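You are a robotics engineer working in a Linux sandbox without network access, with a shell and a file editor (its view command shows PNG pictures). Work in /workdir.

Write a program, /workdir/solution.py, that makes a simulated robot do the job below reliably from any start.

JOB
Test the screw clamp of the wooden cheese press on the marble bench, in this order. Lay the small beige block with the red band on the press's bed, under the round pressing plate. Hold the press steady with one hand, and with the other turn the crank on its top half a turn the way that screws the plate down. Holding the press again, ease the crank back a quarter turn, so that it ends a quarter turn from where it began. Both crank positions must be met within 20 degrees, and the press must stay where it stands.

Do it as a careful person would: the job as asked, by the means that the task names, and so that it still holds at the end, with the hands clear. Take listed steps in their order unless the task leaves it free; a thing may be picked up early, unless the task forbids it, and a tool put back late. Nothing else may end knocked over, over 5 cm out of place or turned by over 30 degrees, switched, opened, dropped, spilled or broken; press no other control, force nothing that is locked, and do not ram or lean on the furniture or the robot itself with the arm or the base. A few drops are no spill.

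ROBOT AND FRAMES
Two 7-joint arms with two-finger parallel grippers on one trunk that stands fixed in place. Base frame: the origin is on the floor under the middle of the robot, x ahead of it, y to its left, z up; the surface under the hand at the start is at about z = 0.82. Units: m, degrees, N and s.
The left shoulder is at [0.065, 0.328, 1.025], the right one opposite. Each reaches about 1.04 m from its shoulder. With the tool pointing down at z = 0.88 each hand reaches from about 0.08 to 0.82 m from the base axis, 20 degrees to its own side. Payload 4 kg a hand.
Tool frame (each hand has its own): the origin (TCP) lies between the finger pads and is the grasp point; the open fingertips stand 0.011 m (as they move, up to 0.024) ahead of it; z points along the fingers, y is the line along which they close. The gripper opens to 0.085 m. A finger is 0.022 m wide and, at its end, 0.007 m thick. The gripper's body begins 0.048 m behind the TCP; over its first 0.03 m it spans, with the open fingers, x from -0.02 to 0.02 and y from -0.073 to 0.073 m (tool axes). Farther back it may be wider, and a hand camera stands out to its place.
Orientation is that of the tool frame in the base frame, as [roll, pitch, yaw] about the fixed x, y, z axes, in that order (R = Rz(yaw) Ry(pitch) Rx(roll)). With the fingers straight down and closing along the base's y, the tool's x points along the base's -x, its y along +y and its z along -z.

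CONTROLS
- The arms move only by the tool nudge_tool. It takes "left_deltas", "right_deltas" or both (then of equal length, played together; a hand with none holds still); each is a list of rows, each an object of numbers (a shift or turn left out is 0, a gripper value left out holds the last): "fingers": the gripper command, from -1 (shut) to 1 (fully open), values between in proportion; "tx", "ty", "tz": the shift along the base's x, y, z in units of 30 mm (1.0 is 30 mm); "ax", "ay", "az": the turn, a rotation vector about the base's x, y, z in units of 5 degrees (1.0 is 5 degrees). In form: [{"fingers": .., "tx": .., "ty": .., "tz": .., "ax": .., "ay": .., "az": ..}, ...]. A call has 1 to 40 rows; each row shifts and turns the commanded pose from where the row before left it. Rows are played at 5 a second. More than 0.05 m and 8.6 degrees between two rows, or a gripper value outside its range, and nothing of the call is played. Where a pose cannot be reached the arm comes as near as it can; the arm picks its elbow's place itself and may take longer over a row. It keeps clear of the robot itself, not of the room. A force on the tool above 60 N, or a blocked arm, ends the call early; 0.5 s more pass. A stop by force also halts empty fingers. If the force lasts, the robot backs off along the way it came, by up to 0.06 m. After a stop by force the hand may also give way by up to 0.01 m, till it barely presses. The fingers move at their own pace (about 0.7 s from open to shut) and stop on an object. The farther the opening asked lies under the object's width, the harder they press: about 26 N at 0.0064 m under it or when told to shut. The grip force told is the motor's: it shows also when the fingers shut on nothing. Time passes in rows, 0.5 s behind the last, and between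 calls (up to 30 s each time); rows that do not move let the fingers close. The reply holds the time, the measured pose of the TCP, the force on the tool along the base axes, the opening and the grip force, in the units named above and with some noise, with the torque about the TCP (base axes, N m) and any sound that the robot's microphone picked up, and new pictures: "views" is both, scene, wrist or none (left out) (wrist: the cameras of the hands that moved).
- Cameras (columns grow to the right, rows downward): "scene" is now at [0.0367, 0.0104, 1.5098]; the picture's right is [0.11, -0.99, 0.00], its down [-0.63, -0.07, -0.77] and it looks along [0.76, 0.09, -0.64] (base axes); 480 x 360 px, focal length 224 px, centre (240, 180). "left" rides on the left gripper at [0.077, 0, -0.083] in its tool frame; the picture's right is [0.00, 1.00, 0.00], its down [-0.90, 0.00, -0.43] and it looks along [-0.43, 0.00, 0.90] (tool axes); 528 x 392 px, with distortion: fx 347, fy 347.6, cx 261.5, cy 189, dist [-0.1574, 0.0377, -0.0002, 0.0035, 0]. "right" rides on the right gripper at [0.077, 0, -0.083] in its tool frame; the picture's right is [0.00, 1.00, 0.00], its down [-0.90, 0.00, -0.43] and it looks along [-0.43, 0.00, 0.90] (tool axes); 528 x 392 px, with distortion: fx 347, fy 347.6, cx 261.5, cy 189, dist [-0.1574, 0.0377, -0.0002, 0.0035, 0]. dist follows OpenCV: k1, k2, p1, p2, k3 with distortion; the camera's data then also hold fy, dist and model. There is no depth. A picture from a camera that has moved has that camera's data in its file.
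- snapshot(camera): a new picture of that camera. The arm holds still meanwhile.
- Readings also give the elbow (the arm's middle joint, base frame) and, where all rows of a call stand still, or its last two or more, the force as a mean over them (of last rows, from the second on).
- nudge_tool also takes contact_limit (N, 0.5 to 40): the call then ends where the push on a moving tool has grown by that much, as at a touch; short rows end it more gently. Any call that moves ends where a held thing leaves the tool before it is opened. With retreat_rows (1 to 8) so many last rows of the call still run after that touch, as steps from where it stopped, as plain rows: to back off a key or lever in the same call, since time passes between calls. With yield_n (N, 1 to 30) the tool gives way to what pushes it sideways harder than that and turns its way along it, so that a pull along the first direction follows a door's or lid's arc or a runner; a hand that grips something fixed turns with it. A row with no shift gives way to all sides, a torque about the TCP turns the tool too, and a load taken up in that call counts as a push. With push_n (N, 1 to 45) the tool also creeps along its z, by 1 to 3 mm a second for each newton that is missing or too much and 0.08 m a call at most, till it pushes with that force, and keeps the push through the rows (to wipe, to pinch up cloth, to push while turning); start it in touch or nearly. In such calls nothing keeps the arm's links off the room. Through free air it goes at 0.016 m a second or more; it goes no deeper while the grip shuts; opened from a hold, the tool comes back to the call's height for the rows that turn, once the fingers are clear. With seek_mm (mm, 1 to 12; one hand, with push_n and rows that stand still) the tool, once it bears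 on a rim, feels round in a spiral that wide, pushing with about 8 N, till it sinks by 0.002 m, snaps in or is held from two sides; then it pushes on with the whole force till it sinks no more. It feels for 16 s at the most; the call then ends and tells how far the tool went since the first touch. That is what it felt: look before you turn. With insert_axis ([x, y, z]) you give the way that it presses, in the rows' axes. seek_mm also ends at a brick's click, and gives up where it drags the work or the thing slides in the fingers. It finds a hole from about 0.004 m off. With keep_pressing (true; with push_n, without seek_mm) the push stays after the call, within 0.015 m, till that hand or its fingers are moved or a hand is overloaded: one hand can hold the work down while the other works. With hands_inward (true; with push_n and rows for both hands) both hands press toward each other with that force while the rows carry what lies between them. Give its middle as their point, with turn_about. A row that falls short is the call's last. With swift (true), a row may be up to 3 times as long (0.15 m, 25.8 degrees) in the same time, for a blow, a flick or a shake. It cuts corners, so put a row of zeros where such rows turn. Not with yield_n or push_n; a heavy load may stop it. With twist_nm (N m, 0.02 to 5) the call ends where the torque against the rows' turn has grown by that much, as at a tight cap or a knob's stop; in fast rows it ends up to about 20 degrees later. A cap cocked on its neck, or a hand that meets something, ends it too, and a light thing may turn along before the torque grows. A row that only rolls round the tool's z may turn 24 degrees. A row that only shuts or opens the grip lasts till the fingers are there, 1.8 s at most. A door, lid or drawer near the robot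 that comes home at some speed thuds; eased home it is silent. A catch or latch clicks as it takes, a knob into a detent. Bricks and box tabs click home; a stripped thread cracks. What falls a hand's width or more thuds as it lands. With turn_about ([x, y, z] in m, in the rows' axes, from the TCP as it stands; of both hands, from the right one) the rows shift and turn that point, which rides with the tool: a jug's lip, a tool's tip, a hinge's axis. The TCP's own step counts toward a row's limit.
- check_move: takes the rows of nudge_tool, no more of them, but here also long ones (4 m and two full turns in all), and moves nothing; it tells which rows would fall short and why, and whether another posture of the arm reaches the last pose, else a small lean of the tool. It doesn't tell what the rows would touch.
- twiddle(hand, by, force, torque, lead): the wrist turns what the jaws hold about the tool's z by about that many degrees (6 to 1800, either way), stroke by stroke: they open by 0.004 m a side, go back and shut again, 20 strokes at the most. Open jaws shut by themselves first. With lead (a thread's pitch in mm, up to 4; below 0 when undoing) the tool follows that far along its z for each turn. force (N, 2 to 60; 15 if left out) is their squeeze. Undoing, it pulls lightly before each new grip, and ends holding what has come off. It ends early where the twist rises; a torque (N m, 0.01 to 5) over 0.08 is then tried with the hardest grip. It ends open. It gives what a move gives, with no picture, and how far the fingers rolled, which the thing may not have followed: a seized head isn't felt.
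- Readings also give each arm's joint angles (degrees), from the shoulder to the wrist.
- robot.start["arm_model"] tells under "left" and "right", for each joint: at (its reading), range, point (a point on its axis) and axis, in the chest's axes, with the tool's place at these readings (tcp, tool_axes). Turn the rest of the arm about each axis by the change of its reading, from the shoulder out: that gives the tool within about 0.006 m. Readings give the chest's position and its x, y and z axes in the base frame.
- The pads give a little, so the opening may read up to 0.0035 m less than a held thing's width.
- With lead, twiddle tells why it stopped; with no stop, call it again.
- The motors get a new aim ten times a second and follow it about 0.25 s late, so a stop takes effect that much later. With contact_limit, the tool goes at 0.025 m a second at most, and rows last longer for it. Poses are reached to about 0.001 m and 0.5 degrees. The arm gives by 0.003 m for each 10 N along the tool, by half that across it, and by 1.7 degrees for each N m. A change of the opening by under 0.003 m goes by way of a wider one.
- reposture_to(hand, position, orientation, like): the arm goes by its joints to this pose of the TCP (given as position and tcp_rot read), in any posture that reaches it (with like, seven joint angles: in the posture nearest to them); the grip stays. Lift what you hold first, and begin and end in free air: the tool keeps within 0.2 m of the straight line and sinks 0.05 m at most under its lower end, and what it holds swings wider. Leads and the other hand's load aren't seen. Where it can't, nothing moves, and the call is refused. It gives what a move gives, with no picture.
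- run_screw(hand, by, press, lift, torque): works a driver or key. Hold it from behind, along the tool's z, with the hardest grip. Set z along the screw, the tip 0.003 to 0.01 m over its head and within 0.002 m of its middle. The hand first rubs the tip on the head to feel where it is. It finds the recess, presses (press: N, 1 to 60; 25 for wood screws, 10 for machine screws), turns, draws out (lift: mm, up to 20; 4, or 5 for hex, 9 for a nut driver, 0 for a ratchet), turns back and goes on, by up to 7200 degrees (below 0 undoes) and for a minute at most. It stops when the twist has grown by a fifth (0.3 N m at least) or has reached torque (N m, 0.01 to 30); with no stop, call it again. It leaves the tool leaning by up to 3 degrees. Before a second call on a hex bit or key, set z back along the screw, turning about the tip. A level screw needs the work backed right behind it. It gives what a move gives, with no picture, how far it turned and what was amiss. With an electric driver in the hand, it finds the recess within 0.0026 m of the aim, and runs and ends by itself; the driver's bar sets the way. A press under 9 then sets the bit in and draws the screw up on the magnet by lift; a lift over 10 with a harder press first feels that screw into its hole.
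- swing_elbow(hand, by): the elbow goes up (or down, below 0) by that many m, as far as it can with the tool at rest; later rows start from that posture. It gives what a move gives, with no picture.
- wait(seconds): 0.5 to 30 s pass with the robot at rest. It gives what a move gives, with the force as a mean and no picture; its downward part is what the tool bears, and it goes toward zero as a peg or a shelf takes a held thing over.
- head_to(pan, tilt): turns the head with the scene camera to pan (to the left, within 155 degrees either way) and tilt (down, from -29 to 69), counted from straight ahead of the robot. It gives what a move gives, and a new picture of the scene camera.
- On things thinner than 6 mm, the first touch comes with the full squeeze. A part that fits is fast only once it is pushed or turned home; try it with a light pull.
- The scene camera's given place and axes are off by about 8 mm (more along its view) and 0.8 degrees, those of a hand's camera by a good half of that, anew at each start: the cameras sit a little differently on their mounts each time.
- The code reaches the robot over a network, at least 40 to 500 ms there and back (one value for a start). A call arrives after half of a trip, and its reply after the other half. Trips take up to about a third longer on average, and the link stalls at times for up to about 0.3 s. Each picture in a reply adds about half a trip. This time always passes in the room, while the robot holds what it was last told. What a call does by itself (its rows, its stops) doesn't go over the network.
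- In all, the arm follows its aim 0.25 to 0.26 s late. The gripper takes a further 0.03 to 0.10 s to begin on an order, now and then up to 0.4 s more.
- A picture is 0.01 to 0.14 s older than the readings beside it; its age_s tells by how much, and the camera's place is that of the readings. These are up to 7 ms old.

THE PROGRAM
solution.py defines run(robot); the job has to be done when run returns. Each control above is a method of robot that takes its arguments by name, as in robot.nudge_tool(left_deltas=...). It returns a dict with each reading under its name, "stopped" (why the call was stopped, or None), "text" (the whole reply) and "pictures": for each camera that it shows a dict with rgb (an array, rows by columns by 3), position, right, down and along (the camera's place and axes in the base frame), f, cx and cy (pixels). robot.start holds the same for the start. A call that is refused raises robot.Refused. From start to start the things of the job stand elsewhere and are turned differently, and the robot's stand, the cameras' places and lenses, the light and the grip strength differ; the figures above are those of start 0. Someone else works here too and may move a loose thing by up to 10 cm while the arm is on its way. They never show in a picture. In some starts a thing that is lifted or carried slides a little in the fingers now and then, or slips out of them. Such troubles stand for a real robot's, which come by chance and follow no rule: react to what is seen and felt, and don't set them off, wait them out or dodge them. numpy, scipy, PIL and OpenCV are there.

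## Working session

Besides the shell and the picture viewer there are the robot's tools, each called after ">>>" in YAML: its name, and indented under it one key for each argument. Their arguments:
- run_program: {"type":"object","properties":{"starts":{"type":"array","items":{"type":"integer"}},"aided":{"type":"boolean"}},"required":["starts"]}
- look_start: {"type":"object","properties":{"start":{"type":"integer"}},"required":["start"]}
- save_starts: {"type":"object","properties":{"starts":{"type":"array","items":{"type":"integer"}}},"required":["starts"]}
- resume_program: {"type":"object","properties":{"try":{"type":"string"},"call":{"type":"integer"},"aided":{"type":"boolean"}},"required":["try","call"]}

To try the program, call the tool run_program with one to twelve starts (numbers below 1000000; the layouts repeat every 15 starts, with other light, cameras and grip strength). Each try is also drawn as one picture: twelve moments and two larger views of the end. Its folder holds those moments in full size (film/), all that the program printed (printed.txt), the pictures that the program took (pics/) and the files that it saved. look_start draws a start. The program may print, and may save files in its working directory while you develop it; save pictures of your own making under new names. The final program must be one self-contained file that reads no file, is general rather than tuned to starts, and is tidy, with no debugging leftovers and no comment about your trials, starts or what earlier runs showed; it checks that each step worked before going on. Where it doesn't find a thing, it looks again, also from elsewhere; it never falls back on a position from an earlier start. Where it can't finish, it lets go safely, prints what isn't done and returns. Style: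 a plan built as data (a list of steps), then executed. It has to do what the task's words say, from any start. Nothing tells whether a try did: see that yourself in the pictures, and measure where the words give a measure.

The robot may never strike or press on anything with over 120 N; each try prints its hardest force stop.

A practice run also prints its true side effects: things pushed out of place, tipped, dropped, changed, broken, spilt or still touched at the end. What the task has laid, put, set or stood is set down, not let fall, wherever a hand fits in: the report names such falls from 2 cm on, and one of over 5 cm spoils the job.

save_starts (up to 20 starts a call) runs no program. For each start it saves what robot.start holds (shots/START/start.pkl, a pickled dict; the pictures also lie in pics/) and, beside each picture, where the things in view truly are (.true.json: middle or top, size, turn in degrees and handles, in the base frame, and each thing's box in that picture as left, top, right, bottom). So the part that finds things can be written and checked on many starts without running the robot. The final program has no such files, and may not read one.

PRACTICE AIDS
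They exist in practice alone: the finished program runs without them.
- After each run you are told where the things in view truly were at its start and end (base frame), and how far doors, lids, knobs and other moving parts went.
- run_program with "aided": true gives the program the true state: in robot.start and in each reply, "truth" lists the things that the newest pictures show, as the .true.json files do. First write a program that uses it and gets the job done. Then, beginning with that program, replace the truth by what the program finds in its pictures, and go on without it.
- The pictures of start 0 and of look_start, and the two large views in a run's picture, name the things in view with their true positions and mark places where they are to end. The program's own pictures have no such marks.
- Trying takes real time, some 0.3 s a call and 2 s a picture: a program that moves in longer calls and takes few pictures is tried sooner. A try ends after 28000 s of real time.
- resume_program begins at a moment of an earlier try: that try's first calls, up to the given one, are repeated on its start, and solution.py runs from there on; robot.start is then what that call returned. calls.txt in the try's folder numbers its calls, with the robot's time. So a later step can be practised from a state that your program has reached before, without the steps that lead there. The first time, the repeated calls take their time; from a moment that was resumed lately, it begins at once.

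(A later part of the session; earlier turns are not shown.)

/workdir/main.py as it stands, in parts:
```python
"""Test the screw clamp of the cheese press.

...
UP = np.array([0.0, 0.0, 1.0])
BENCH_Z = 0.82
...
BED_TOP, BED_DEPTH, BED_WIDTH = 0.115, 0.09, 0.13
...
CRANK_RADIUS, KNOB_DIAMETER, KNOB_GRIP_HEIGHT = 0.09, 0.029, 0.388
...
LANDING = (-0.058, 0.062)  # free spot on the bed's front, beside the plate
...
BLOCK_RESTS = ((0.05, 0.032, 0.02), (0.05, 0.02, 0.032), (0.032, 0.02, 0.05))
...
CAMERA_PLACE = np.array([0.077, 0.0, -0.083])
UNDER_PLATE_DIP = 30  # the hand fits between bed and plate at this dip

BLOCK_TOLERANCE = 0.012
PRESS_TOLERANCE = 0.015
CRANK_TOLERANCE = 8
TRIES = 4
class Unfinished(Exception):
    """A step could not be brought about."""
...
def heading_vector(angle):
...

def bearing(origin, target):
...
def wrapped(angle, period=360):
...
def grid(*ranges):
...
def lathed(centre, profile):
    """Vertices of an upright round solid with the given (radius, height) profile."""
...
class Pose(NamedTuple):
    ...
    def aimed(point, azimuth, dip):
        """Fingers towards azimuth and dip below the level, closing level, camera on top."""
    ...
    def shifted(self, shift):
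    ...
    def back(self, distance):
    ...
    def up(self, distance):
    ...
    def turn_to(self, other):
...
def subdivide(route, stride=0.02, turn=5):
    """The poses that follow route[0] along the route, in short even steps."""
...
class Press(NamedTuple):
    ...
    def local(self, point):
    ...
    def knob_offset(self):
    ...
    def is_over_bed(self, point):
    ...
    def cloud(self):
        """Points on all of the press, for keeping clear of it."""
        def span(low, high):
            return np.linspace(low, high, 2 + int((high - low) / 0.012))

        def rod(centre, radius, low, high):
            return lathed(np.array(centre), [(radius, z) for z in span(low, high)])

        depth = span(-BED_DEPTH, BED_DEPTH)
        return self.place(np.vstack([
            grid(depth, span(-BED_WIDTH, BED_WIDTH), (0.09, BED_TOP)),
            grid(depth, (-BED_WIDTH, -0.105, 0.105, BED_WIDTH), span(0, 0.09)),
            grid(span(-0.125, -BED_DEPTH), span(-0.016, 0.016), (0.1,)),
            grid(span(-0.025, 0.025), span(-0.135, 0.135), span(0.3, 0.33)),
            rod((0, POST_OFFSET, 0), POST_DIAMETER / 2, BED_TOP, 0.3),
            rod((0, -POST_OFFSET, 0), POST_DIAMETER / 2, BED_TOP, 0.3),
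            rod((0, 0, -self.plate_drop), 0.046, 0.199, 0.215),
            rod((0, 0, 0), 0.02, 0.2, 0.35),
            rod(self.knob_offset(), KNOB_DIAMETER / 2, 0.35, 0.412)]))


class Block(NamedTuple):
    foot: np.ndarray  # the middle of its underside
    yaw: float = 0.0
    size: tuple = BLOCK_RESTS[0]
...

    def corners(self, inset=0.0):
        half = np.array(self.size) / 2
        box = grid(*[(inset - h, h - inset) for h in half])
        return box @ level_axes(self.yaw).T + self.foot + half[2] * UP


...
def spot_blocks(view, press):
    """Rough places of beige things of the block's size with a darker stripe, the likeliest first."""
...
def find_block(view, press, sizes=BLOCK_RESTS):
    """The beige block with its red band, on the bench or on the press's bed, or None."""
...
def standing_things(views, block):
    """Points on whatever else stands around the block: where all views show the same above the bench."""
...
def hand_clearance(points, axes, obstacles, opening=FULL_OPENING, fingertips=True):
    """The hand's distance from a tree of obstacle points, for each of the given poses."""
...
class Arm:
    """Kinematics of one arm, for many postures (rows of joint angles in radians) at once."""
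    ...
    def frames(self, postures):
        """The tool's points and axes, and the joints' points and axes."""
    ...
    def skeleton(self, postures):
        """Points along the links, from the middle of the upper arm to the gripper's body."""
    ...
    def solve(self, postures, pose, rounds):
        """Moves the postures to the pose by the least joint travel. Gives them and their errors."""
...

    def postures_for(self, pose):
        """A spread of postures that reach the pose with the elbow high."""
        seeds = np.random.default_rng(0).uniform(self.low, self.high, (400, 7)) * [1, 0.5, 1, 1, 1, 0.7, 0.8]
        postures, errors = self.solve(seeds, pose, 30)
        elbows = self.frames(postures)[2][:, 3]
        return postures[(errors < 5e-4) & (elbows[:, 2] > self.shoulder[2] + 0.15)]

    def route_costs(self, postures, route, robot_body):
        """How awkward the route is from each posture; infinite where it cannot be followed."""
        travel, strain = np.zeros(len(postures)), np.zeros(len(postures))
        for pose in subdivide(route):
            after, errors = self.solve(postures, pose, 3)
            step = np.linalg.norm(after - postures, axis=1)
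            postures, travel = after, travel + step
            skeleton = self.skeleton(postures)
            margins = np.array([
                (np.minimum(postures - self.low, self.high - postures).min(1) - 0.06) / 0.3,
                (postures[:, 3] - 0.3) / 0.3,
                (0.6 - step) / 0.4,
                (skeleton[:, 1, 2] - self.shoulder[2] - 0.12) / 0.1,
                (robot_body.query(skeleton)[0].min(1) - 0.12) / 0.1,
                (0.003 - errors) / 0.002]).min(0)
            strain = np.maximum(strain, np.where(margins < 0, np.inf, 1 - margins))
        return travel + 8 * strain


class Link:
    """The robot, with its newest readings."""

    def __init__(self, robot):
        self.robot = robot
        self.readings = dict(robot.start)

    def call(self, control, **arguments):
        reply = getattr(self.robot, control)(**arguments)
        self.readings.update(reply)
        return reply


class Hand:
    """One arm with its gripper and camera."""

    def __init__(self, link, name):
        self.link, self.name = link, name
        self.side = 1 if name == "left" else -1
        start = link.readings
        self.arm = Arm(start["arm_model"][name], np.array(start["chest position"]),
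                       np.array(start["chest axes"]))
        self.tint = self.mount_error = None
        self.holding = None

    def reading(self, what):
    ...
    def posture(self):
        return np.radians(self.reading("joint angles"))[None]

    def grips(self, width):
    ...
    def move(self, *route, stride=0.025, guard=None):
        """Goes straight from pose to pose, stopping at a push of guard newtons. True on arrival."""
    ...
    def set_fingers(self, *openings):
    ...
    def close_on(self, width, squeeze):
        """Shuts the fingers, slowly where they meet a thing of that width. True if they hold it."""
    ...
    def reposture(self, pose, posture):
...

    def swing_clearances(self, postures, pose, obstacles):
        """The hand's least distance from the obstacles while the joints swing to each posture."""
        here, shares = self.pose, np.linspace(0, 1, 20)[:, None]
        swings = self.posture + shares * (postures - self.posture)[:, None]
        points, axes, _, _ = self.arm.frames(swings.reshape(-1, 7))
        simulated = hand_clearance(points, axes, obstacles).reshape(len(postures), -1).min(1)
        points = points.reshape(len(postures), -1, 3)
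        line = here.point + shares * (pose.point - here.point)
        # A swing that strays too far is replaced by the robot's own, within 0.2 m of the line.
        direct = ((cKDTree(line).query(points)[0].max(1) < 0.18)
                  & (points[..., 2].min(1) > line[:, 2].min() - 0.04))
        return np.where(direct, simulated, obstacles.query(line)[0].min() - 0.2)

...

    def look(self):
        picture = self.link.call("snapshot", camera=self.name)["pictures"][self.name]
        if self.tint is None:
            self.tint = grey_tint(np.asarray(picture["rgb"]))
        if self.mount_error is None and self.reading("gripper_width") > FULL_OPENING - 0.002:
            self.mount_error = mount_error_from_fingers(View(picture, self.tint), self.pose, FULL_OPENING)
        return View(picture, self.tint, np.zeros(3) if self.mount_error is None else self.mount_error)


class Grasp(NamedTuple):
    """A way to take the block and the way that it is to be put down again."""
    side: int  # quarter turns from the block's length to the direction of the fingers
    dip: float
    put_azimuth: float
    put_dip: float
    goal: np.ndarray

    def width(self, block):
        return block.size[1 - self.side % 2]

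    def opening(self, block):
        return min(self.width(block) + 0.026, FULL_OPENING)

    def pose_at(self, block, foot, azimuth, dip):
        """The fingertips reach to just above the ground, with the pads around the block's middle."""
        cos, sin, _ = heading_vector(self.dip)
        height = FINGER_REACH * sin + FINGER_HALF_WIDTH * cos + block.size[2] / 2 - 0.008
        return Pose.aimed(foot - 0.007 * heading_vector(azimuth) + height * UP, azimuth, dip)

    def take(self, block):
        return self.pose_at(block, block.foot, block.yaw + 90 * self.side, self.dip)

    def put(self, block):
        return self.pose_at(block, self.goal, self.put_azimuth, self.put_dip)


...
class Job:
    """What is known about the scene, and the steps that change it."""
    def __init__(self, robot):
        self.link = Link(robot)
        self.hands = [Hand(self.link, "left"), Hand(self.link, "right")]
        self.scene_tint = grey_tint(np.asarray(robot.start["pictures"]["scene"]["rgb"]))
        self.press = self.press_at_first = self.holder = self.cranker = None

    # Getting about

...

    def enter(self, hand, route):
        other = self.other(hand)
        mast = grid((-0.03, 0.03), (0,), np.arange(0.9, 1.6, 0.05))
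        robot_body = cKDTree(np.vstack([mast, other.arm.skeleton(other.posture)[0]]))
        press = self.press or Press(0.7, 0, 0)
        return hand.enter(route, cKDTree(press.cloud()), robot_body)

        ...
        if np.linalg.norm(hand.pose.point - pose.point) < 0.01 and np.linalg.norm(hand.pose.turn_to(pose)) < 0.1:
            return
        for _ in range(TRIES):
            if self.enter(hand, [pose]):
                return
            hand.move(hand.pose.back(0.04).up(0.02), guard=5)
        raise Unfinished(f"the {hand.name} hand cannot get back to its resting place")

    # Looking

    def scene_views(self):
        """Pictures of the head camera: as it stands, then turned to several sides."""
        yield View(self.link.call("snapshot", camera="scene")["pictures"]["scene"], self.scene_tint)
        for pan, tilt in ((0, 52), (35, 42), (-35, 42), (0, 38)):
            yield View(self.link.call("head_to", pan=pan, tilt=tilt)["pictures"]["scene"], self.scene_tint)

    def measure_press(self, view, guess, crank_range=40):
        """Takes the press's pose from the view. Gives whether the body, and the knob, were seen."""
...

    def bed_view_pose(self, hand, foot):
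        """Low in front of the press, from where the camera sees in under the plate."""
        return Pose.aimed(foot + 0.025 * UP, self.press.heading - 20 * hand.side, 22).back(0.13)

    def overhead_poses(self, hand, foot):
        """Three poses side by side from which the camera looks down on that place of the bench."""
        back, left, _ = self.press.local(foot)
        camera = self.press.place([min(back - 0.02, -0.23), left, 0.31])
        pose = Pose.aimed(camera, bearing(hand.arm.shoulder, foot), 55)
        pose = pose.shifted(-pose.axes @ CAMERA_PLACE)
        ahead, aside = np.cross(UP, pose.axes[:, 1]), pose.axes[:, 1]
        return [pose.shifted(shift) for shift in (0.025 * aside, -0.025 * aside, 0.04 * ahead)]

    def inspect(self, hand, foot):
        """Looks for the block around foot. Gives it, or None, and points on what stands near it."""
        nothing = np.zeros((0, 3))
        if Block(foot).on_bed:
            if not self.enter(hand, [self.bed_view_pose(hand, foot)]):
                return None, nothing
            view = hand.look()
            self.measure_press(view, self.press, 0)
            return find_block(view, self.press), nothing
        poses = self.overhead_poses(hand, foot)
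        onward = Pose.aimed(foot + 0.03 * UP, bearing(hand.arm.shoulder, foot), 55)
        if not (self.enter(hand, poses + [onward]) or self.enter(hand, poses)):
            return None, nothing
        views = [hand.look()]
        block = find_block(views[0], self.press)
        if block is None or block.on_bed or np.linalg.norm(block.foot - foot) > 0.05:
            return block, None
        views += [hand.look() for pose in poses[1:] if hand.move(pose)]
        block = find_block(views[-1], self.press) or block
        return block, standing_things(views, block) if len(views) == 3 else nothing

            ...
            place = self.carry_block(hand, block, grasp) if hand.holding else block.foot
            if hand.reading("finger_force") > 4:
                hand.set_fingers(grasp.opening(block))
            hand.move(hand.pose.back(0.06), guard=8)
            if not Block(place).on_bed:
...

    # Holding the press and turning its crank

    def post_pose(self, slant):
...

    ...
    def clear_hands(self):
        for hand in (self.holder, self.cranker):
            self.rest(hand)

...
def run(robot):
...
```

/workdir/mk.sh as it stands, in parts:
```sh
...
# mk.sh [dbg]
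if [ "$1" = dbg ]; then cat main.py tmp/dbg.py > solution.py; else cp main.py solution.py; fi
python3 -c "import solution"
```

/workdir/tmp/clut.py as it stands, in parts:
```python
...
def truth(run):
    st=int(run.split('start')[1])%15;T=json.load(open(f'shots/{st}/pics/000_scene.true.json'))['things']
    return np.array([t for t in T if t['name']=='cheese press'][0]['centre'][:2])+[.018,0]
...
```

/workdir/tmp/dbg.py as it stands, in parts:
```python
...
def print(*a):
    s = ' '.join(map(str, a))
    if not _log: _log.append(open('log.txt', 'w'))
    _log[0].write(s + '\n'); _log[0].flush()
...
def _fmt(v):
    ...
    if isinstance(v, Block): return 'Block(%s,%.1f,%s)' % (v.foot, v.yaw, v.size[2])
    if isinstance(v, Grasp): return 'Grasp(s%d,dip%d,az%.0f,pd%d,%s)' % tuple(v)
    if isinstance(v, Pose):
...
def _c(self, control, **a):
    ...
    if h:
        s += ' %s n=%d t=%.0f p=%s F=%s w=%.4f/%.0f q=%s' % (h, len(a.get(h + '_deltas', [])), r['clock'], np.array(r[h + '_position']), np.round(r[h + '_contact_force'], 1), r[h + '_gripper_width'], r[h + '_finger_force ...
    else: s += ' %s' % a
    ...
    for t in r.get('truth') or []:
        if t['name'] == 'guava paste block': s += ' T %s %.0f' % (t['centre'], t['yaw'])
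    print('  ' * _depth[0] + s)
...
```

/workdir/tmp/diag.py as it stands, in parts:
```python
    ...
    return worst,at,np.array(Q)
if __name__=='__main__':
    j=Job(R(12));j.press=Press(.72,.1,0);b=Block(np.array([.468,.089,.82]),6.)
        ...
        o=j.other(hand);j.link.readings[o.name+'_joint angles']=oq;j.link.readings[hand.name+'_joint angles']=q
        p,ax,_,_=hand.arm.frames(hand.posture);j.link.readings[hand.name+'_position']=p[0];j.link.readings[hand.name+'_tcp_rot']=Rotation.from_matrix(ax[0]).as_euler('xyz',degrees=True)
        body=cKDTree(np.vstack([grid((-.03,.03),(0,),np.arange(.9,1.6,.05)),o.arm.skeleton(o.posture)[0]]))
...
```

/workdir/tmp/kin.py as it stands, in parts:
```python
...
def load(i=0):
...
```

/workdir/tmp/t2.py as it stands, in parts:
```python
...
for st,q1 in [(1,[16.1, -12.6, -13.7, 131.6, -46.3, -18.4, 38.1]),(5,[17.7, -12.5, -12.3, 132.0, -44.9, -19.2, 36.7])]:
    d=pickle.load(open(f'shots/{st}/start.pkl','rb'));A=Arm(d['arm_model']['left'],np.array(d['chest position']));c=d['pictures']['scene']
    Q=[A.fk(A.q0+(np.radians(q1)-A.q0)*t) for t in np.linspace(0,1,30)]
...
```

View /workdir/tmp/m.png

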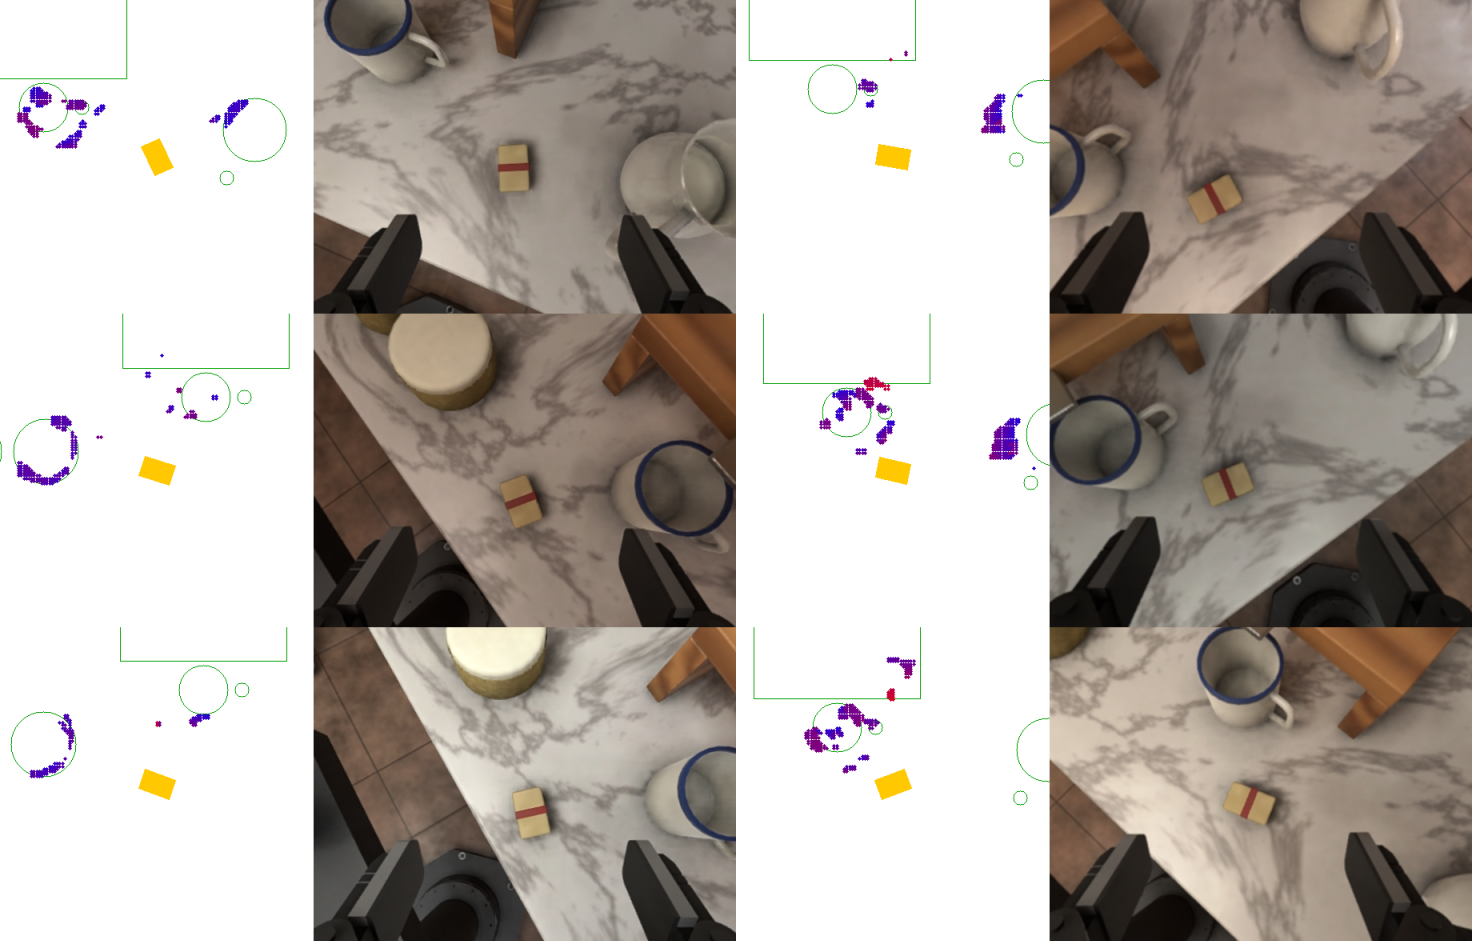

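```bash
cd /workdir; python3 - <<'E'
s=open('main.py').read()

# ---- press: room under the spout
s=s.replace('''            rod(self.knob_offset(), KNOB_DIAMETER / 2, 0.35, 0.412)]))
''','''            rod(self.knob_offset(), KNOB_DIAMETER / 2, 0.35, 0.412)]))

    def cup_room(self):
        """Points round the room under the spout, which is left to the cup that catches the whey."""
        return self.place(lathed(np.array([-0.135, 0, 0]), [(0.04, z) for z in np.linspace(0, 0.075, 8)]))
''')

# ---- Hand: swing and enter
old=s[s.index('    def swing_clearances('):s.index('    def look(self):')]
new='''    def posture_near(self, posture, pose):
        """The posture with the least joint travel from that one at which the tool has the pose, or None."""
        (near,), (error,) = self.arm.solve(posture[None], pose, 40)
        return near if error < 5e-4 else None

    def enter(self, route, obstacles, robot_body):
        """Goes to route[0], straight or by a swing, in a posture that can follow the rest. False if it cannot."""
        way = subdivide([self.pose, route[0]])
        clearances = hand_clearance(np.array([p.point for p in way]), np.array([p.axes for p in way]), obstacles)
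        straight_cost = np.inf
        if clearances.min() > min(0.02, clearances[0] - 0.003, clearances[-1] - 0.003):
            straight_cost = self.arm.route_costs(self.posture[None], [self.pose, *route], robot_body)[0]
        postures, costs = self.arm.postures_for(route, robot_body)
        costs = costs + np.linalg.norm(postures - self.posture, axis=1) + 4
        for best in np.argsort(costs):
            if (costs[best] < straight_cost
                    and self.arm.swing_clearance(self.posture, postures[best], obstacles) > SWING_CLEARANCE
                    and self.reposture(route[0], postures[best])):
                return True
        return straight_cost < np.inf and self.move(route[0])

    def refold_for(self, posture, obstacles):
        """Changes the arm's posture on the spot to one from which it can swing to that one. True if done."""
        near = self.posture_near(posture, self.pose)
        return (near is not None
                and self.arm.swing_clearance(self.posture, near, obstacles) > SWING_CLEARANCE
                and self.arm.swing_clearance(near, posture, obstacles) > SWING_CLEARANCE
                and self.reposture(self.pose, near))

'''
s=s.replace(old,new)
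s=s.replace('return np.radians(self.reading("joint angles"))[None]','return np.radians(self.reading("joint angles"))')
old=s[s.index('    def postures_for('):s.index('    def route_costs(')]
s=s.replace(old,'')
s=s.replace('''        return travel + 8 * strain
''','''        return travel + 8 * strain

    def postures_for(self, route, robot_body):
        """A spread of postures at route[0] that can follow the route, the easiest first, and their costs."""
        seeds = np.random.default_rng(0).uniform(self.low, self.high, (400, 7)) * [1, 0.5, 1, 1, 1, 0.7, 0.8]
        postures, errors = self.solve(seeds, route[0], 30)
        postures = postures[errors < 5e-4]
        costs = self.route_costs(postures, [route[0], *route], robot_body) if len(postures) else np.zeros(0)
        order = np.argsort(costs)[:np.isfinite(costs).sum()]
        return postures[order], costs[order]

    def swing_clearance(self, first, last, obstacles):
        """The hand's least distance from the obstacles while the joints swing from one posture to the other."""
        points, axes, _, _ = self.frames(np.linspace(first, last, 20))
        line = np.linspace(points[0], points[-1], 20)
        if cKDTree(line).query(points)[0].max() < 0.18 and points[:, 2].min() > line[:, 2].min() - 0.04:
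            return hand_clearance(points, axes, obstacles).min()
        # A swing that strays this far is replaced by the robot's own, within 0.2 m of the line.
        return obstacles.query(line)[0].min() - 0.2
''')
s=s.replace('BLOCK_TOLERANCE = 0.012\n','SWING_CLEARANCE = 0.05\nBLOCK_TOLERANCE = 0.012\n')

# ---- Job.enter / rest
old=s[s.index('    def enter(self, hand, route):'):s.index('    # Looking')]
new='''    def surroundings(self, hand):
        """Trees of points on the press and on the rest of the robot."""
        other = self.other(hand)
        mast = grid((-0.03, 0.03), (0,), np.arange(0.9, 1.6, 0.05))
        return (cKDTree(self.press.cloud() if self.press else mast),
                cKDTree(np.vstack([mast, other.arm.skeleton(other.posture[None])[0]])))

    def enter(self, hand, route):
        """Brings the hand to the route's start, if need be by way of its resting place. False if it cannot."""
        obstacles, robot_body = self.surroundings(hand)
        if hand.enter(route, obstacles, robot_body):
            return True
        postures, _ = hand.arm.postures_for(route, robot_body)
        if not len(postures):
            return False
        self.rest(hand)
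        return hand.enter(route, obstacles, robot_body) or (
            any(hand.refold_for(posture, obstacles) for posture in postures)
            and hand.enter(route, obstacles, robot_body))

    def rest_pose(self, hand):
        """Raised on the hand's own side, with its camera on the press."""
        point = np.array([0.38, 0.38 * hand.side, 1.22])
        azimuth = bearing(point, self.press) if self.press else -25 * hand.side
        return Pose.aimed(point, np.clip(azimuth, -55, 55), 5)

    def rest(self, hand):
        pose = self.rest_pose(hand)
        if np.linalg.norm(hand.pose.point - pose.point) < 0.01 and np.linalg.norm(hand.pose.turn_to(pose)) < 0.1:
            return
        for _ in range(2 * TRIES):
            if hand.enter([pose], *self.surroundings(hand)):
                return
            towards = pose.point - hand.pose.point
            hand.move(hand.pose.back(0.03).shifted(0.03 * towards / np.linalg.norm(towards)), guard=5)
        raise Unfinished(f"the {hand.name} hand cannot get back to its resting place")

'''
s=s.replace(old,new)

# ---- block handling
old=s[s.index('    def bed_view_pose('):s.index('    def overhead_poses(')]
new='''    def bed_view_poses(self, hand, foot):
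        """Low in front of the press, from where the camera sees in under the plate."""
        return [Pose.aimed(foot + 0.025 * UP, self.press.heading - slant * hand.side, 22).back(0.13)
                for slant in (20, 35, 50)]

'''
s=s.replace(old,new)
old=s[s.index('    def inspect('):s.index('    # Holding the press and turning its crank')]
new='''    def inspect_bed(self, hand, foot):
        """The block, as seen around that place of the bed, or None."""
        if not any(self.enter(hand, [pose]) for pose in self.bed_view_poses(hand, foot)):
            return None
        view = hand.look()
        self.measure_press(view, self.press, 0)
        return find_block(view, self.press)

    def inspect_bench(self, hand, foot):
        """The block, as seen around that place of the bench, or None. Notes what stands near it."""
        poses = self.overhead_poses(hand, foot)
        if not self.enter(hand, poses):
            return None
        views = [hand.look()]
        block = find_block(views[0], self.press)
        if block and block.is_near(foot):
            views += [hand.look() for pose in poses[1:] if hand.move(pose)]
            block = find_block(views[-1], self.press) or block
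            if len(views) == len(poses):
                self.clutter = standing_things(views, block)
        return block

    def block_leads(self, last_place):
        """Places at which to look for the block, the likeliest first."""
        if last_place is not None:
            yield last_place
        self.clear_hands()
        for view in self.scene_views():
            yield from spot_blocks(view, self.press)[:1]
            self.clear_hands()
        yield self.press.place([0, 0, BED_TOP])
        for left in (0, -0.22, 0.22, -0.44, 0.44):
            yield self.press.place([-0.21, left, 0])

    def handiest(self, foot):
        """The hand for which that place is at the most comfortable distance."""
        return min(self.hands, key=lambda hand: abs(np.linalg.norm((foot - hand.arm.shoulder)[:2]) - 0.64))

    def locate_block(self, hand, last_place):
        """Gives the block, seen from close by, and the hand that sees it."""
        for foot in self.block_leads(last_place):
            hand = hand if foot is last_place else self.handiest(foot)
            self.rest(self.other(hand))
            for _ in range(TRIES):
                block = (self.inspect_bed if Block(foot).on_bed else self.inspect_bench)(hand, foot)
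                if block is None:
                    break
                if block.is_near(foot):
                    return hand, block
                foot = block.foot
        raise Unfinished("the block is not in sight")

    # Moving the block

    def block_moves(self, block):
        """Gives dips for taking and for putting the block, the goal, and a cost.

        A steep grasp clears the things on the bench but not the plate, so the block is first
        landed on the bed's front and taken again with a flat hand. One that stands on edge is
        tipped over on the way.
        """
        if block.on_bed and block.lies_flat:
            yield UNDER_PLATE_DIP, UNDER_PLATE_DIP, self.press.place([0, 0, BED_TOP]), 0
            return
        for side in (1, -1):
            landing = self.press.place([LANDING[0], LANDING[1] * side, BED_TOP])
            detour = 6 * np.linalg.norm(landing - block.foot)
            for dip in (62, 52, 42) if block.lies_flat else (85, 75, 65):
                yield dip, dip if block.lies_flat else dip - 55, landing, detour + 0.03 * abs(dip % 28 - 24)

    def grasps(self, block, hand_in_use):
        """The ways in which either hand can take the block, those that keep clearest of all things first."""
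        press = cKDTree(self.press.cloud())
        things = cKDTree(np.vstack([self.press.cloud(), self.press.cup_room(), self.clutter]))
        ranked = []
        for hand, side, (dip, put_dip, goal, cost), slant in itertools.product(
                self.hands, range(4) if block.lies_flat else (1, 3), self.block_moves(block), (20, 35)):
            grasp = Grasp(hand, side, dip, self.press.heading - slant * hand.side, put_dip, goal)
            take = grasp.take(block)
            points = np.array([take.point, take.back(0.03).point, take.back(0.06).point, take.up(0.03).point])
            from_press, from_things = (
                hand_clearance(points, take.axes, tree, grasp.opening(block), not block.on_bed).min()
                for tree in (press, things))
            awkward = abs(wrapped(block.yaw + 90 * side - bearing(hand.arm.shoulder, block.foot)))
            if from_press > 0 and awkward < 110:
                failures = sum(np.linalg.norm(take.point - pose.point) < 0.02
                               and np.linalg.norm(take.turn_to(pose)) < 0.1 for pose in self.failed_grasps)
                cost += (awkward / 40 + 0.3 * (side % 2) + slant / 20 + 1.5 * (hand is not hand_in_use)
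                         + 250 * max(0.02 - from_things, 0) + 3 * failures)
                ranked.append((cost, grasp))
        return [grasp for _, grasp in sorted(ranked, key=lambda pair: pair[0])]

    def carry_route(self, block, grasp):
        """From the grasp to just above the goal; from the bench it leads round the cup at the spout."""
        take, put = grasp.take(block), grasp.put(block)
        if block.on_bed:
            lift = 0.008 if block.lies_flat else 0.02
            return [take.up(lift), put.up(lift)]
        over = put.up(0.025)
        side = np.sign(self.press.local(grasp.goal)[1])
        gate = self.press.place([-0.22, 0.11 * side, over.point[2] - BENCH_Z])
        return [take.up(gate[2] - take.point[2]), Pose(gate, put.axes), over]

    def approach_block(self, block, hand_in_use):
        """Brings an open hand to the block. Gives the grasp that it is ready for."""
        for grasp in self.grasps(block, hand_in_use):
            hand, before, put = grasp.hand, grasp.take(block).back(0.09), grasp.put(block)
            self.rest(self.other(hand))
            if self.enter(hand, [before if block.on_bed else before.up(0.09), before, grasp.take(block),
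                                 *self.carry_route(block, grasp), put, put.back(0.06)]):
                hand.set_fingers(grasp.opening(block))
                return grasp
        raise Unfinished("the block lies where neither hand can take it")

    def take_block(self, block, grasp):
        """Closes the hand on the block, if it still lies as planned. Gives the block as last seen."""
        hand = grasp.hand
        for distance in (0.09, 0.035, 0):
            if not hand.move(grasp.take(block).back(distance), guard=4):
                break
            if distance:
                seen = find_block(hand.look(), self.press, [block.size])
                if seen is None:
                    break
                seen = seen._replace(yaw=block.yaw + wrapped(seen.yaw - block.yaw, 180))
                if np.linalg.norm(seen.foot - block.foot) > 0.015 or abs(seen.yaw - block.yaw) > 15:
                    return seen
                block = seen
            elif hand.close_on(grasp.width(block), 0.012):
                hand.holding = "block"
                return block
        self.failed_grasps.append(grasp.take(block))
        return block

    def set_down(self, hand, depth):
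        """Lowers the hand by at most depth until what it holds bears on something, and opens it."""
        hand.move(hand.pose.up(-depth), stride=0.002, guard=3)
        hand.set_fingers(hand.reading("gripper_width") + 0.022)
        hand.holding = None

    def carry_block(self, block, grasp):
        """Takes the held block to the grasp's goal. Gives the place where it should now be."""
        hand, width = grasp.hand, grasp.width(block)
        *free, over = self.carry_route(block, grasp)
        arrived = hand.move(*free) and hand.grips(width) and hand.move(over, guard=6)
        if not hand.grips(width):
            print("The block slipped out of the fingers.")
            hand.holding = None
            below = hand.pose.point * [1, 1, 0] + BENCH_Z * UP
            return below + BED_TOP * UP * self.press.is_over_bed(below)
        if arrived:
            self.set_down(hand, over.point[2] - grasp.put(block).point[2] + 0.015)
            return grasp.goal
        hand.move(free[0], grasp.take(block).up(0.01), guard=8)
        self.set_down(hand, 0.02)
        self.failed_grasps.append(grasp.take(block))
        return block.foot

    def lay_block(self):
        hand = place = None
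        for _ in range(4 * TRIES):
            hand, block = self.locate_block(hand, place)
            off_centre = np.linalg.norm(self.press.local(block.foot)[:2])
            if block.on_bed and block.lies_flat and off_centre < BLOCK_TOLERANCE:
                print(f"Seen: the block lies {1000 * off_centre:.0f} mm from the middle of the bed.")
                return
            grasp = self.approach_block(block, hand)
            hand, block = grasp.hand, self.take_block(block, grasp)
            place = self.carry_block(block, grasp) if hand.holding else block.foot
            if hand.reading("gripper_width") < grasp.width(block) + 0.01:
                hand.set_fingers(grasp.opening(block))
            hand.move(hand.pose.back(0.06), guard=8)
            if not Block(place).on_bed:
                hand.move(hand.pose.up(max(BENCH_Z + 0.18 - hand.pose.point[2], 0)))
        raise Unfinished("the block could not be brought under the plate")

'''
s=s.replace(old,new)
s=s.replace('''            for dip in (62, 52, 42) if block.lies_flat else (85, 75, 65):
                yield dip, dip if block.lies_flat else dip - 55, landing, detour + 0.03 * abs(dip % 28 - 24)
''','''            dip, tipping = (52, 0) if block.lies_flat else (78, 55)
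            for change in (0, 10, -10):
                yield dip + change, dip + change - tipping, landing, detour + 0.03 * abs(change)
''')
s=s.replace('''    def corners(self, inset=0.0):''','''    def is_near(self, foot):
        return np.linalg.norm(self.foot - foot) < 0.05

    def corners(self, inset=0.0):''')
s=s.replace('''    side: int  # quarter turns from''','''    hand: Hand
    side: int  # quarter turns from''')
s=s.replace('''self.holder = self.cranker = None
''','''self.holder = self.cranker = None
        self.clutter, self.failed_grasps = np.zeros((0, 3)), []
''')
s=s.replace('''        for hand in (self.holder, self.cranker):
            self.rest(hand)''','''        for hand in (self.holder, self.cranker):
            self.rest(hand)''')
open('main.py','w').write(s)
d=open('tmp/dbg.py').read()
d=d.replace("'Grasp(s%d,dip%d,az%.0f,pd%d,%s)' % tuple(v)","'Grasp(%s,s%d,dip%d,az%.0f,pd%d,%s)' % (v.hand.name, *v[1:])")
open('tmp/dbg.py','w').write(d)
E
cat > tmp/sim.py <<'E'
"""Kinematic stand-in for the robot with true perception, to stress the planner."""
import sys,pickle,json,time,io,contextlib;sys.path.insert(0,'.')
import main as M
from main import *
np.set_printoptions(precision=3,suppress=True,linewidth=200)
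def cyl(c,r,z0,z1,fill=False):
    zs=np.linspace(z0,z1,2+int((z1-z0)/.01));p=[(r,z) for z in zs]+([(q,z1) for q in np.arange(0.005,r,.01)] if fill else [])
    return lathed(np.array([c[0],c[1],0]),p)
def boxpts(x0,x1,y0,y1,z0,z1,d=.02):
    g=grid(*[np.linspace(a,b,2+int((b-a)/d)) for a,b in((x0,x1),(y0,y1),(z0,z1))])
    return g[(np.isclose(g,[x0,y0,z0])|np.isclose(g,[x1,y1,z1])).any(1)]
class Fake:
    class Refused(Exception): pass
    def __init__(s,st,rng,perturb,slips,postures=None):
        s.start=dict(pickle.load(open(f'shots/{st}/start.pkl','rb')));s.rng=rng
        T=json.load(open(f'shots/{st}/pics/000_scene.true.json'))['things'];g=lambda n:[t for t in T if t['name']==n][0]
        P=np.array(g('cheese press')['centre'][:2])+[.018,0];s.P=P;s.press=Press(P[0],P[1],0.);B=g('guava paste block')
        s.block=Block(np.array([*B['centre'][:2],.82]),B['yaw'])
        if postures is not None:
            o=pickle.load(open(f'shots/{postures}/start.pkl','rb'))
            for k in o:
                if k!='pictures': s.start[k]=o[k]
        s.obj={'cup':np.vstack([cyl(P+[-.135,0],.039,.82,.895),cyl(P+[-.135,-.055],.005,.84,.885),cyl(P+[-.135,-.067],.005,.84,.885)]),
          'jug':np.vstack([cyl(P+[-.17,-.33],.05,.82,.945),cyl(P+[-.25,-.284],.007,.85,.93),cyl(P+[-.23,-.295],.007,.85,.93)]),
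          'curd':np.vstack([cyl(P+[-.22,.25],.052,.82,.876,1),cyl(P+[-.22,.37],.052,.82,.876,1)]),
          'churn':boxpts(P[0]-.12,P[0]+.05,P[1]-.63,P[1]-.47,.82,1.08),'cabinet':boxpts(P[0]-.08,P[0]+.2,P[1]-.9,P[1]-.19,1.3,1.8,.03),
          'lantern':boxpts(P[0]-.05,P[0]+.1,P[1]+.36,P[1]+.48,.82,1.06),'bottle':boxpts(P[0]-.15,P[0]+.02,P[1]+.62,P[1]+.8,.82,1.12)}
        s.trees={k:cKDTree(v) for k,v in s.obj.items()};s.low=cKDTree(np.vstack([s.obj[k] for k in('cup','jug','curd')]+[s.press.cloud()]))
        s.arm={h:Arm(s.start['arm_model'][h],np.array(s.start['chest position']),np.array(s.start['chest axes'])) for h in('left','right')}
        s.q={h:np.radians(s.start[h+'_joint angles']) for h in s.arm};s.w={h:.085 for h in s.arm};s.f={h:0 for h in s.arm}
        s.held=None;s.perturb=perturb;s.slips=slips;s.worst={};s.calls=0;s.swings=0;s.wild=0;s.note=[];s.knob=None
    def pose(s,h):
        p,a,_,_=s.arm[h].frames(s.q[h][None]);return Pose(p[0],a[0])
    def reply(s,stopped=None):
        r={'stopped':stopped,'clock':0,'pictures':{'scene':None}};s.calls+=1
        for h in s.arm:
            p=s.pose(h);r.update({h+'_position':p.point,h+'_tcp_rot':Rotation.from_matrix(p.axes).as_euler('xyz',degrees=True),h+'_joint angles':np.degrees(s.q[h]),h+'_gripper_width':s.w[h],h+'_finger_force':s.f[h],h+'_contact_force':np.zeros(3)})
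        return r
    def rec(s,k,v):
        if v<s.worst.get(k,(9,))[0]: s.worst[k]=(round(float(v),3),s.calls+1)
    def audit(s,h,Q,press=False):
        p,a,_,_=s.arm[h].frames(Q);sk=s.arm[h].skeleton(Q).reshape(-1,3)
        for k,t in s.trees.items(): s.rec(k,min(hand_clearance(p,a,t,s.w[h]).min(),t.query(sk,distance_upper_bound=.3)[0].min()-.05))
        t=cKDTree(s.press.cloud()[:-150]);s.rec('press',min(hand_clearance(p,a,t,s.w[h],press).min(),t.query(sk)[0].min()-.05))
        o='left' if h=='right' else 'right';s.rec('arm',cKDTree(s.arm[o].skeleton(s.q[o][None])[0]).query(np.vstack([sk,p]))[0].min()-.1)
        s.rec('bench',sk[:,2].min()-.05-.82)
    def free_spot(s,centre,rmin,rmax,gap):
        for _ in range(500):
            b=Block(centre*[1,1,0]+[0,0,.82]+s.rng.uniform(rmin,rmax)*heading_vector(s.rng.uniform(0,360)),s.rng.uniform(0,180))
            pts=np.vstack([b.corners(),b.foot]);
            if s.low.query(pts)[0].min()>gap and b.foot[0]>s.P[0]-.34 and not s.press.is_over_bed(b.foot) and min(np.linalg.norm(b.foot[:2]-s.P-c) for c in([-.135,0],[-.17,-.33],[-.22,.25]))>.06: return b
    def nudge_tool(s,left_deltas=None,right_deltas=None,contact_limit=None):
        h='left' if left_deltas else 'right';rows=left_deltas or right_deltas;cmd=s.pose(h);Q=[];stop=None
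        for r in rows:
            d=np.array([r.get(k,0) for k in('tx','ty','tz')])*.03;w=np.radians([r.get(k,0)*5 for k in('ax','ay','az')])
            if np.linalg.norm(d)>.05 or np.linalg.norm(w)>np.radians(8.6): raise s.Refused('row')
            cmd=Pose(cmd.point+d,Rotation.from_rotvec(w).as_matrix()@cmd.axes)
            q,e=s.arm[h].solve(s.q[h][None],cmd,4);s.q[h]=q[0];Q.append(q[0]);p=s.pose(h)
            if e[0]>.004: s.note.append(f'short#{s.calls+1}')
            if 'fingers' in r:
                want=(r['fingers']+1)/2*.085;s.w[h]=want;s.f[h]=0;b=s.block
                if s.held and s.held[0]==h and want>s.held[3]:
                    z=b.foot[2];s.block=b._replace(foot=b.foot*[1,1,0]+(.935 if s.press.is_over_bed(b.foot) else .82)*UP,size=BLOCK_RESTS[0] if abs(s.held[4]-p.axes[2,2])>.3 else b.size);s.held=None
                if s.knob==h and want>.029: s.knob=None
                loc=(b.foot+b.size[2]/2*UP-p.point)@p.axes
                wd=np.ptp(b.corners()@p.axes[:,1])
                if np.linalg.norm(loc)<.03 and want<wd-.002:
                    s.w[h]=wd-.002;s.f[h]=25;s.held=(h,(b.foot-p.point)@p.axes,b.yaw-bearing((0,0),p.axes[:,1]),wd,p.axes[2,2]);s.lift0=p.point[2]
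                elif np.linalg.norm(abs(s.press.local(p.point))-[0,.1165,.19])<.01 and want<.02: s.w[h]=.02;s.f[h]=25
                elif np.linalg.norm(s.press.local(p.point)-s.press.knob_offset()-[0,0,.388])<.01 and want<.027: s.w[h]=.027;s.f[h]=10;s.knob=h
            if s.knob==h:
                c=wrapped(-90-bearing((0,0),s.press.local(p.point))-90)+90;s.press=s.press._replace(crank=c,plate_drop=c/30000)
            if s.held and s.held[0]==h:
                f=p.point+p.axes@s.held[1];s.block=s.block._replace(foot=f,yaw=s.held[2]+bearing((0,0),p.axes[:,1]))
                if contact_limit and d[2]<0 and f[2]<(.935 if s.press.is_over_bed(f) else .82): stop='touch';break
                if s.slips and f[2]>.9 and s.rng.random()<.1:
                    s.slips-=1;s.held=None;s.f[h]=0;s.w[h]-=.01;stop='left the tool'
                    s.block=s.block._replace(foot=f*[1,1,0]+.935*UP) if s.press.is_over_bed(f) else (s.free_spot(f,0,.02,.004) or s.free_spot(f,0,.08,.004))._replace(size=BLOCK_RESTS[int(s.rng.random()<.2)]);break
            if s.perturb and not s.held and np.linalg.norm(p.point-s.block.foot)<.08:
                s.perturb=False;s.block=s.free_spot(s.block.foot,.03,.1,.015)
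        s.audit(h,np.array(Q));return s.reply(stop)
    def reposture_to(s,hand,position,orientation,like):
        pose=Pose(np.array(position),Rotation.from_euler('xyz',orientation,degrees=True).as_matrix());q,e=s.arm[hand].solve(np.radians(like)[None],pose,10)
        Q=np.linspace(s.q[hand],q[0],30);p=s.arm[hand].frames(Q)[0];line=np.linspace(p[0],p[-1],30);s.swings+=1
        if cKDTree(line).query(p)[0].max()<.2 and p[:,2].min()>line[:,2].min()-.05: s.audit(hand,Q,True)
        else:
            s.wild+=1
            for k,v in s.obj.items():
                v=v[v[:,2]>line[:,2].min()-.05-.04]
                if len(v): s.rec('wild_'+k,cKDTree(v).query(line)[0].min()-.2)
        s.q[hand]=q[0];return s.reply()
    def snapshot(s,camera): return s.reply()
    def head_to(s,pan,tilt): return s.reply()
def install(R):
    class V:
        def __init__(s,*a): s.hand=None
    M.View=V
    def look(h):
        v=V();v.hand=h.name;v.pose=h.pose;R.calls+=1;return v
    M.Hand.look=look
    def sees(v,p):
        if v.hand is None: return True
        l=(p-v.pose.point)@v.pose.axes-CAMERA_PLACE;z=l@[-.43,0,.9];return z>0 and abs(l[1]/z)<.7 and abs(l@[-.9,0,-.43]/z)<.5
    M.spot_press=lambda v:R.press
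    M.fit_press=lambda v,g,r=None:(R.press,sees(v,R.press.place(R.press.knob_offset()+.39*UP)))
    M.spot_crank=lambda v,p,a:R.press.crank
    M.find_block=lambda v,p,sizes=None:R.block if sees(v,R.block.foot) else None
    M.spot_blocks=lambda v,p:[R.block.foot+R.rng.normal(0,.008,3)*[1,1,0]]
    def st(views,b):
        p=np.vstack([R.obj['curd'],R.obj['jug'][R.obj['jug'][:,2]<.89]]);return p[np.linalg.norm((p-b.foot)[:,:2],axis=1)<.2]
    M.standing_things=st
def one(seed,verbose=False):
    rng=np.random.default_rng(seed);st=seed%15
    R=Fake(st,rng,rng.random()<.6,int(rng.choice([0,0,1,3])),int(rng.integers(20)));install(R);out=io.StringIO();t=time.time()
    if rng.random()<.5: R.block=R.block._replace(yaw=rng.uniform(0,180))
    if verbose:
        exec(open('tmp/dbg.py').read().replace("open('log.txt', 'w')","open('tmp/simlog.txt','w')"),M.__dict__)
    with contextlib.redirect_stdout(out): M.run(R)
    L=out.getvalue().strip().split('\n');bad={k:v for k,v in R.worst.items() if v[0]<(.003 if k!='press' else 0)}
    print(seed,'L%d'%st,'OK' if L[-1].startswith('Done') else L[-1][:70],f'calls {R.calls} sw {R.swings}/{R.wild} {time.time()-t:.0f}s',bad or '',R.note[:3] or '','' if L[-1].startswith('Done') else (R.press.local(R.block.foot),round(R.block.yaw),R.block.size[2]),flush=True)
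if __name__=='__main__':
    if sys.argv[1]=='v': one(int(sys.argv[2]),True)
    else:
        for k in range(*map(int,sys.argv[1:])): one(k)
E
export OMP_NUM_THREADS=1 OPENBLAS_NUM_THREADS=1; (timeout 550 python3 tmp/sim.py 0 30 2 > tmp/a.txt 2>&1 & timeout 550 python3 tmp/sim.py 1 30 2 > tmp/b.txt 2>&1; wait); cat tmp/a.txt tmp/b.txt | sort -n
```

```text
0 L0 OK calls 105 sw 9/1 19s {'press': (-0.022, 54)}  
1 L1 OK calls 116 sw 11/0 25s {'press': (-0.022, 65)}  
2 L2 OK calls 101 sw 8/1 16s {'press': (-0.022, 50)}  
3 L3 OK calls 101 sw 10/1 17s {'press': (-0.022, 50), 'wild_churn': (-0.013, 3)}  
4 L4 OK calls 87 sw 6/0 17s {'press': (-0.022, 36)}  
5 L5 OK calls 89 sw 11/1 16s {'press': (-0.022, 38)}  
6 L6 OK calls 119 sw 9/1 17s {'press': (-0.022, 68)}  
7 L7 OK calls 107 sw 9/1 18s {'jug': (0.001, 16), 'press': (-0.022, 55)}  
8 L8 OK calls 102 sw 10/0 14s {'press': (-0.022, 51)}  
9 L9 OK calls 141 sw 11/1 21s {'press': (-0.022, 90)}  
10 L10 OK calls 90 sw 8/2 20s {'press': (-0.022, 38)}  
11 L11 Stopped: the block lies where neither hand can take it. Not done: lay  calls 56 sw 5/0 10s {'press': (-0.012, 53)}  (array([-0.014,  0.015,  0.115]), 110, 0.02)
12 L12 OK calls 156 sw 7/0 23s {'press': (-0.022, 105)}  
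13 L13 OK calls 141 sw 10/1 24s {'press': (-0.022, 90)}  
14 L14 OK calls 108 sw 13/1 16s {'press': (-0.022, 56)}  
15 L0 OK calls 106 sw 10/1 12s {'press': (-0.022, 55)}  
16 L1 OK calls 102 sw 11/2 14s {'press': (-0.022, 50)}  
17 L2 OK calls 87 sw 7/0 9s {'press': (-0.022, 36)}  
18 L3 OK calls 104 sw 12/2 18s {'press': (-0.022, 52), 'wild_churn': (-0.014, 3)}  
19 L4 OK calls 101 sw 9/0 11s {'press': (-0.022, 50)}  
20 L5 OK calls 101 sw 8/0 10s {'press': (-0.022, 50)}  
21 L6 OK calls 89 sw 8/2 15s {'press': (-0.022, 38)}  
22 L7 OK calls 119 sw 5/0 13s {'press': (-0.022, 68), 'jug': (-0.002, 16)}  
23 L8 OK calls 89 sw 11/1 9s {'press': (-0.022, 38)}  
24 L9 OK calls 137 sw 11/1 15s {'press': (-0.022, 86)}  
25 L10 Stopped: the block lies where neither hand can take it. Not done: lay  calls 54 sw 2/0 4s   (array([-0.029,  0.031,  0.115]), 20, 0.02)
26 L11 OK calls 101 sw 9/1 13s {'press': (-0.022, 50)}  
27 L12 OK calls 87 sw 8/1 9s {'press': (-0.022, 36)}  
28 L13 OK calls 89 sw 11/1 13s {'press': (-0.022, 38)}  
29 L14 OK calls 121 sw 6/0 17s {'press': (-0.022, 69)}  
```

```bash
cd /workdir; python3 - <<'E'
from main import *
np.set_printoptions(precision=3,suppress=True,linewidth=200)
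p=Press(0,0,0);t=cKDTree(p.cloud())
for opening in (.076,.048):
  balls = [(0, 0, -0.125, 0.046), (0, 0, -0.17, 0.047), (0, 0, -0.22, 0.048), (0, 0, -0.29, 0.06),(0.08, 0, -0.097, 0.019), (-0.045, 0, -0.1, 0.026)]
  for side in (1,):
        pad = side * opening / 2
        balls += [(0.062, side * 0.025, -0.15, 0.022), (0, side * 0.035, -0.085, 0.024),(0, side * 0.052, -0.06, 0.021), (0, pad + side * 0.012, -0.032, 0.018)]
  balls=np.array(balls)
  for foot in ([0,0,.935],[-.014,.015,.935],[-.029,.031,.935],[-.058,-.062,.935]):
    g=Grasp(None,1,30,20,30,np.array(foot));b=Block(np.array(foot),110.)
    pose=g.put(b);c=pose.point+balls[:,:3]@pose.axes.T
    print(foot,t.query(c)[0]-balls[:,3],hand_clearance(pose.point[None],pose.axes,t,opening,False),hand_clearance(pose.up(.03).point[None],pose.axes,t,opening,False))
E
python3 tmp/sim.py v 4; sed -n '/#3[0-7] /p' tmp/simlog.txt | cut -c1-150
```

```text
[0, 0, 0.935] [0.023 0.062 0.107 0.158 0.012 0.014 0.052 0.022 0.024 0.022] [0.012] [0.003]
[-0.014, 0.015, 0.935] [0.033 0.071 0.116 0.171 0.023 0.022 0.064 0.024 0.021 0.022] [0.021] [-0.002]
[-0.029, 0.031, 0.935] [0.046 0.083 0.127 0.178 0.033 0.025 0.071 0.031 0.023 0.022] [0.022] [-0.002]
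[-0.058, -0.062, 0.935] [0.069 0.11  0.156 0.21  0.073 0.059 0.106 0.049 0.033 0.022] [0.022] [0.045]
[0, 0, 0.935] [0.023 0.062 0.107 0.158 0.012 0.014 0.052 0.022 0.024 0.022] [0.012] [-0.003]
[-0.014, 0.015, 0.935] [0.033 0.071 0.116 0.171 0.023 0.022 0.064 0.024 0.021 0.022] [0.021] [-0.003]
[-0.029, 0.031, 0.935] [0.046 0.083 0.127 0.178 0.033 0.025 0.071 0.031 0.023 0.022] [0.022] [-0.002]
[-0.058, -0.062, 0.935] [0.069 0.11  0.156 0.21  0.073 0.059 0.106 0.049 0.033 0.022] [0.022] [0.048]
4 L4 Seen: the crank stands 88 degrees from where it began. calls 87 sw 6/0 14s {'press': (-0.022, 36)}  (array([ 0.   , -0.   ,  0.115]), 20, 0.02)
    #30 nudge_tool right n=4 t=0 p=[0.557 0.009 1.009] F=[0. 0. 0.] w=0.0420/0 q=[  36   27  -14  126  140   48 -155]
#31 reposture_to right n=0 t=0 p=[ 0.38 -0.38  1.22] F=[0. 0. 0.] w=0.0420/0 q=[ 55 -34  95 117 128 -77 -65]
  #32 nudge_tool right n=14 t=0 p=[ 0.552 -0.185  1.055] F=[0. 0. 0.] w=0.0420/0 q=[118 -35 118 135  60 -35  -5]
#33 nudge_tool right n=1 t=0 p=[ 0.552 -0.185  1.055] F=[0. 0. 0.] w=0.0650/0 q=[118 -35 118 135  60 -35  -5]
#34 nudge_tool right n=6 t=0 p=[ 0.634 -0.103  1.024] F=[0. 0. 0.] w=0.0650/0 q=[145 -42 130 123  42 -35   7]
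#35 nudge_tool right n=4 t=0 p=[ 0.668 -0.069  1.011] F=[0. 0. 0.] w=0.0650/0 q=[153 -45 134 116  38 -34   9]
#36 nudge_tool right n=6 t=0 p=[ 0.668 -0.069  1.011] F=[0. 0. 0.] w=0.0200/25 q=[153 -45 134 116  38 -34   9]
    #37 nudge_tool left n=18 t=0 p=[ 0.508 -0.011  1.252] F=[0. 0. 0.] w=0.0850/0 q=[ 67   5   6 106 -92 -49  75]
```

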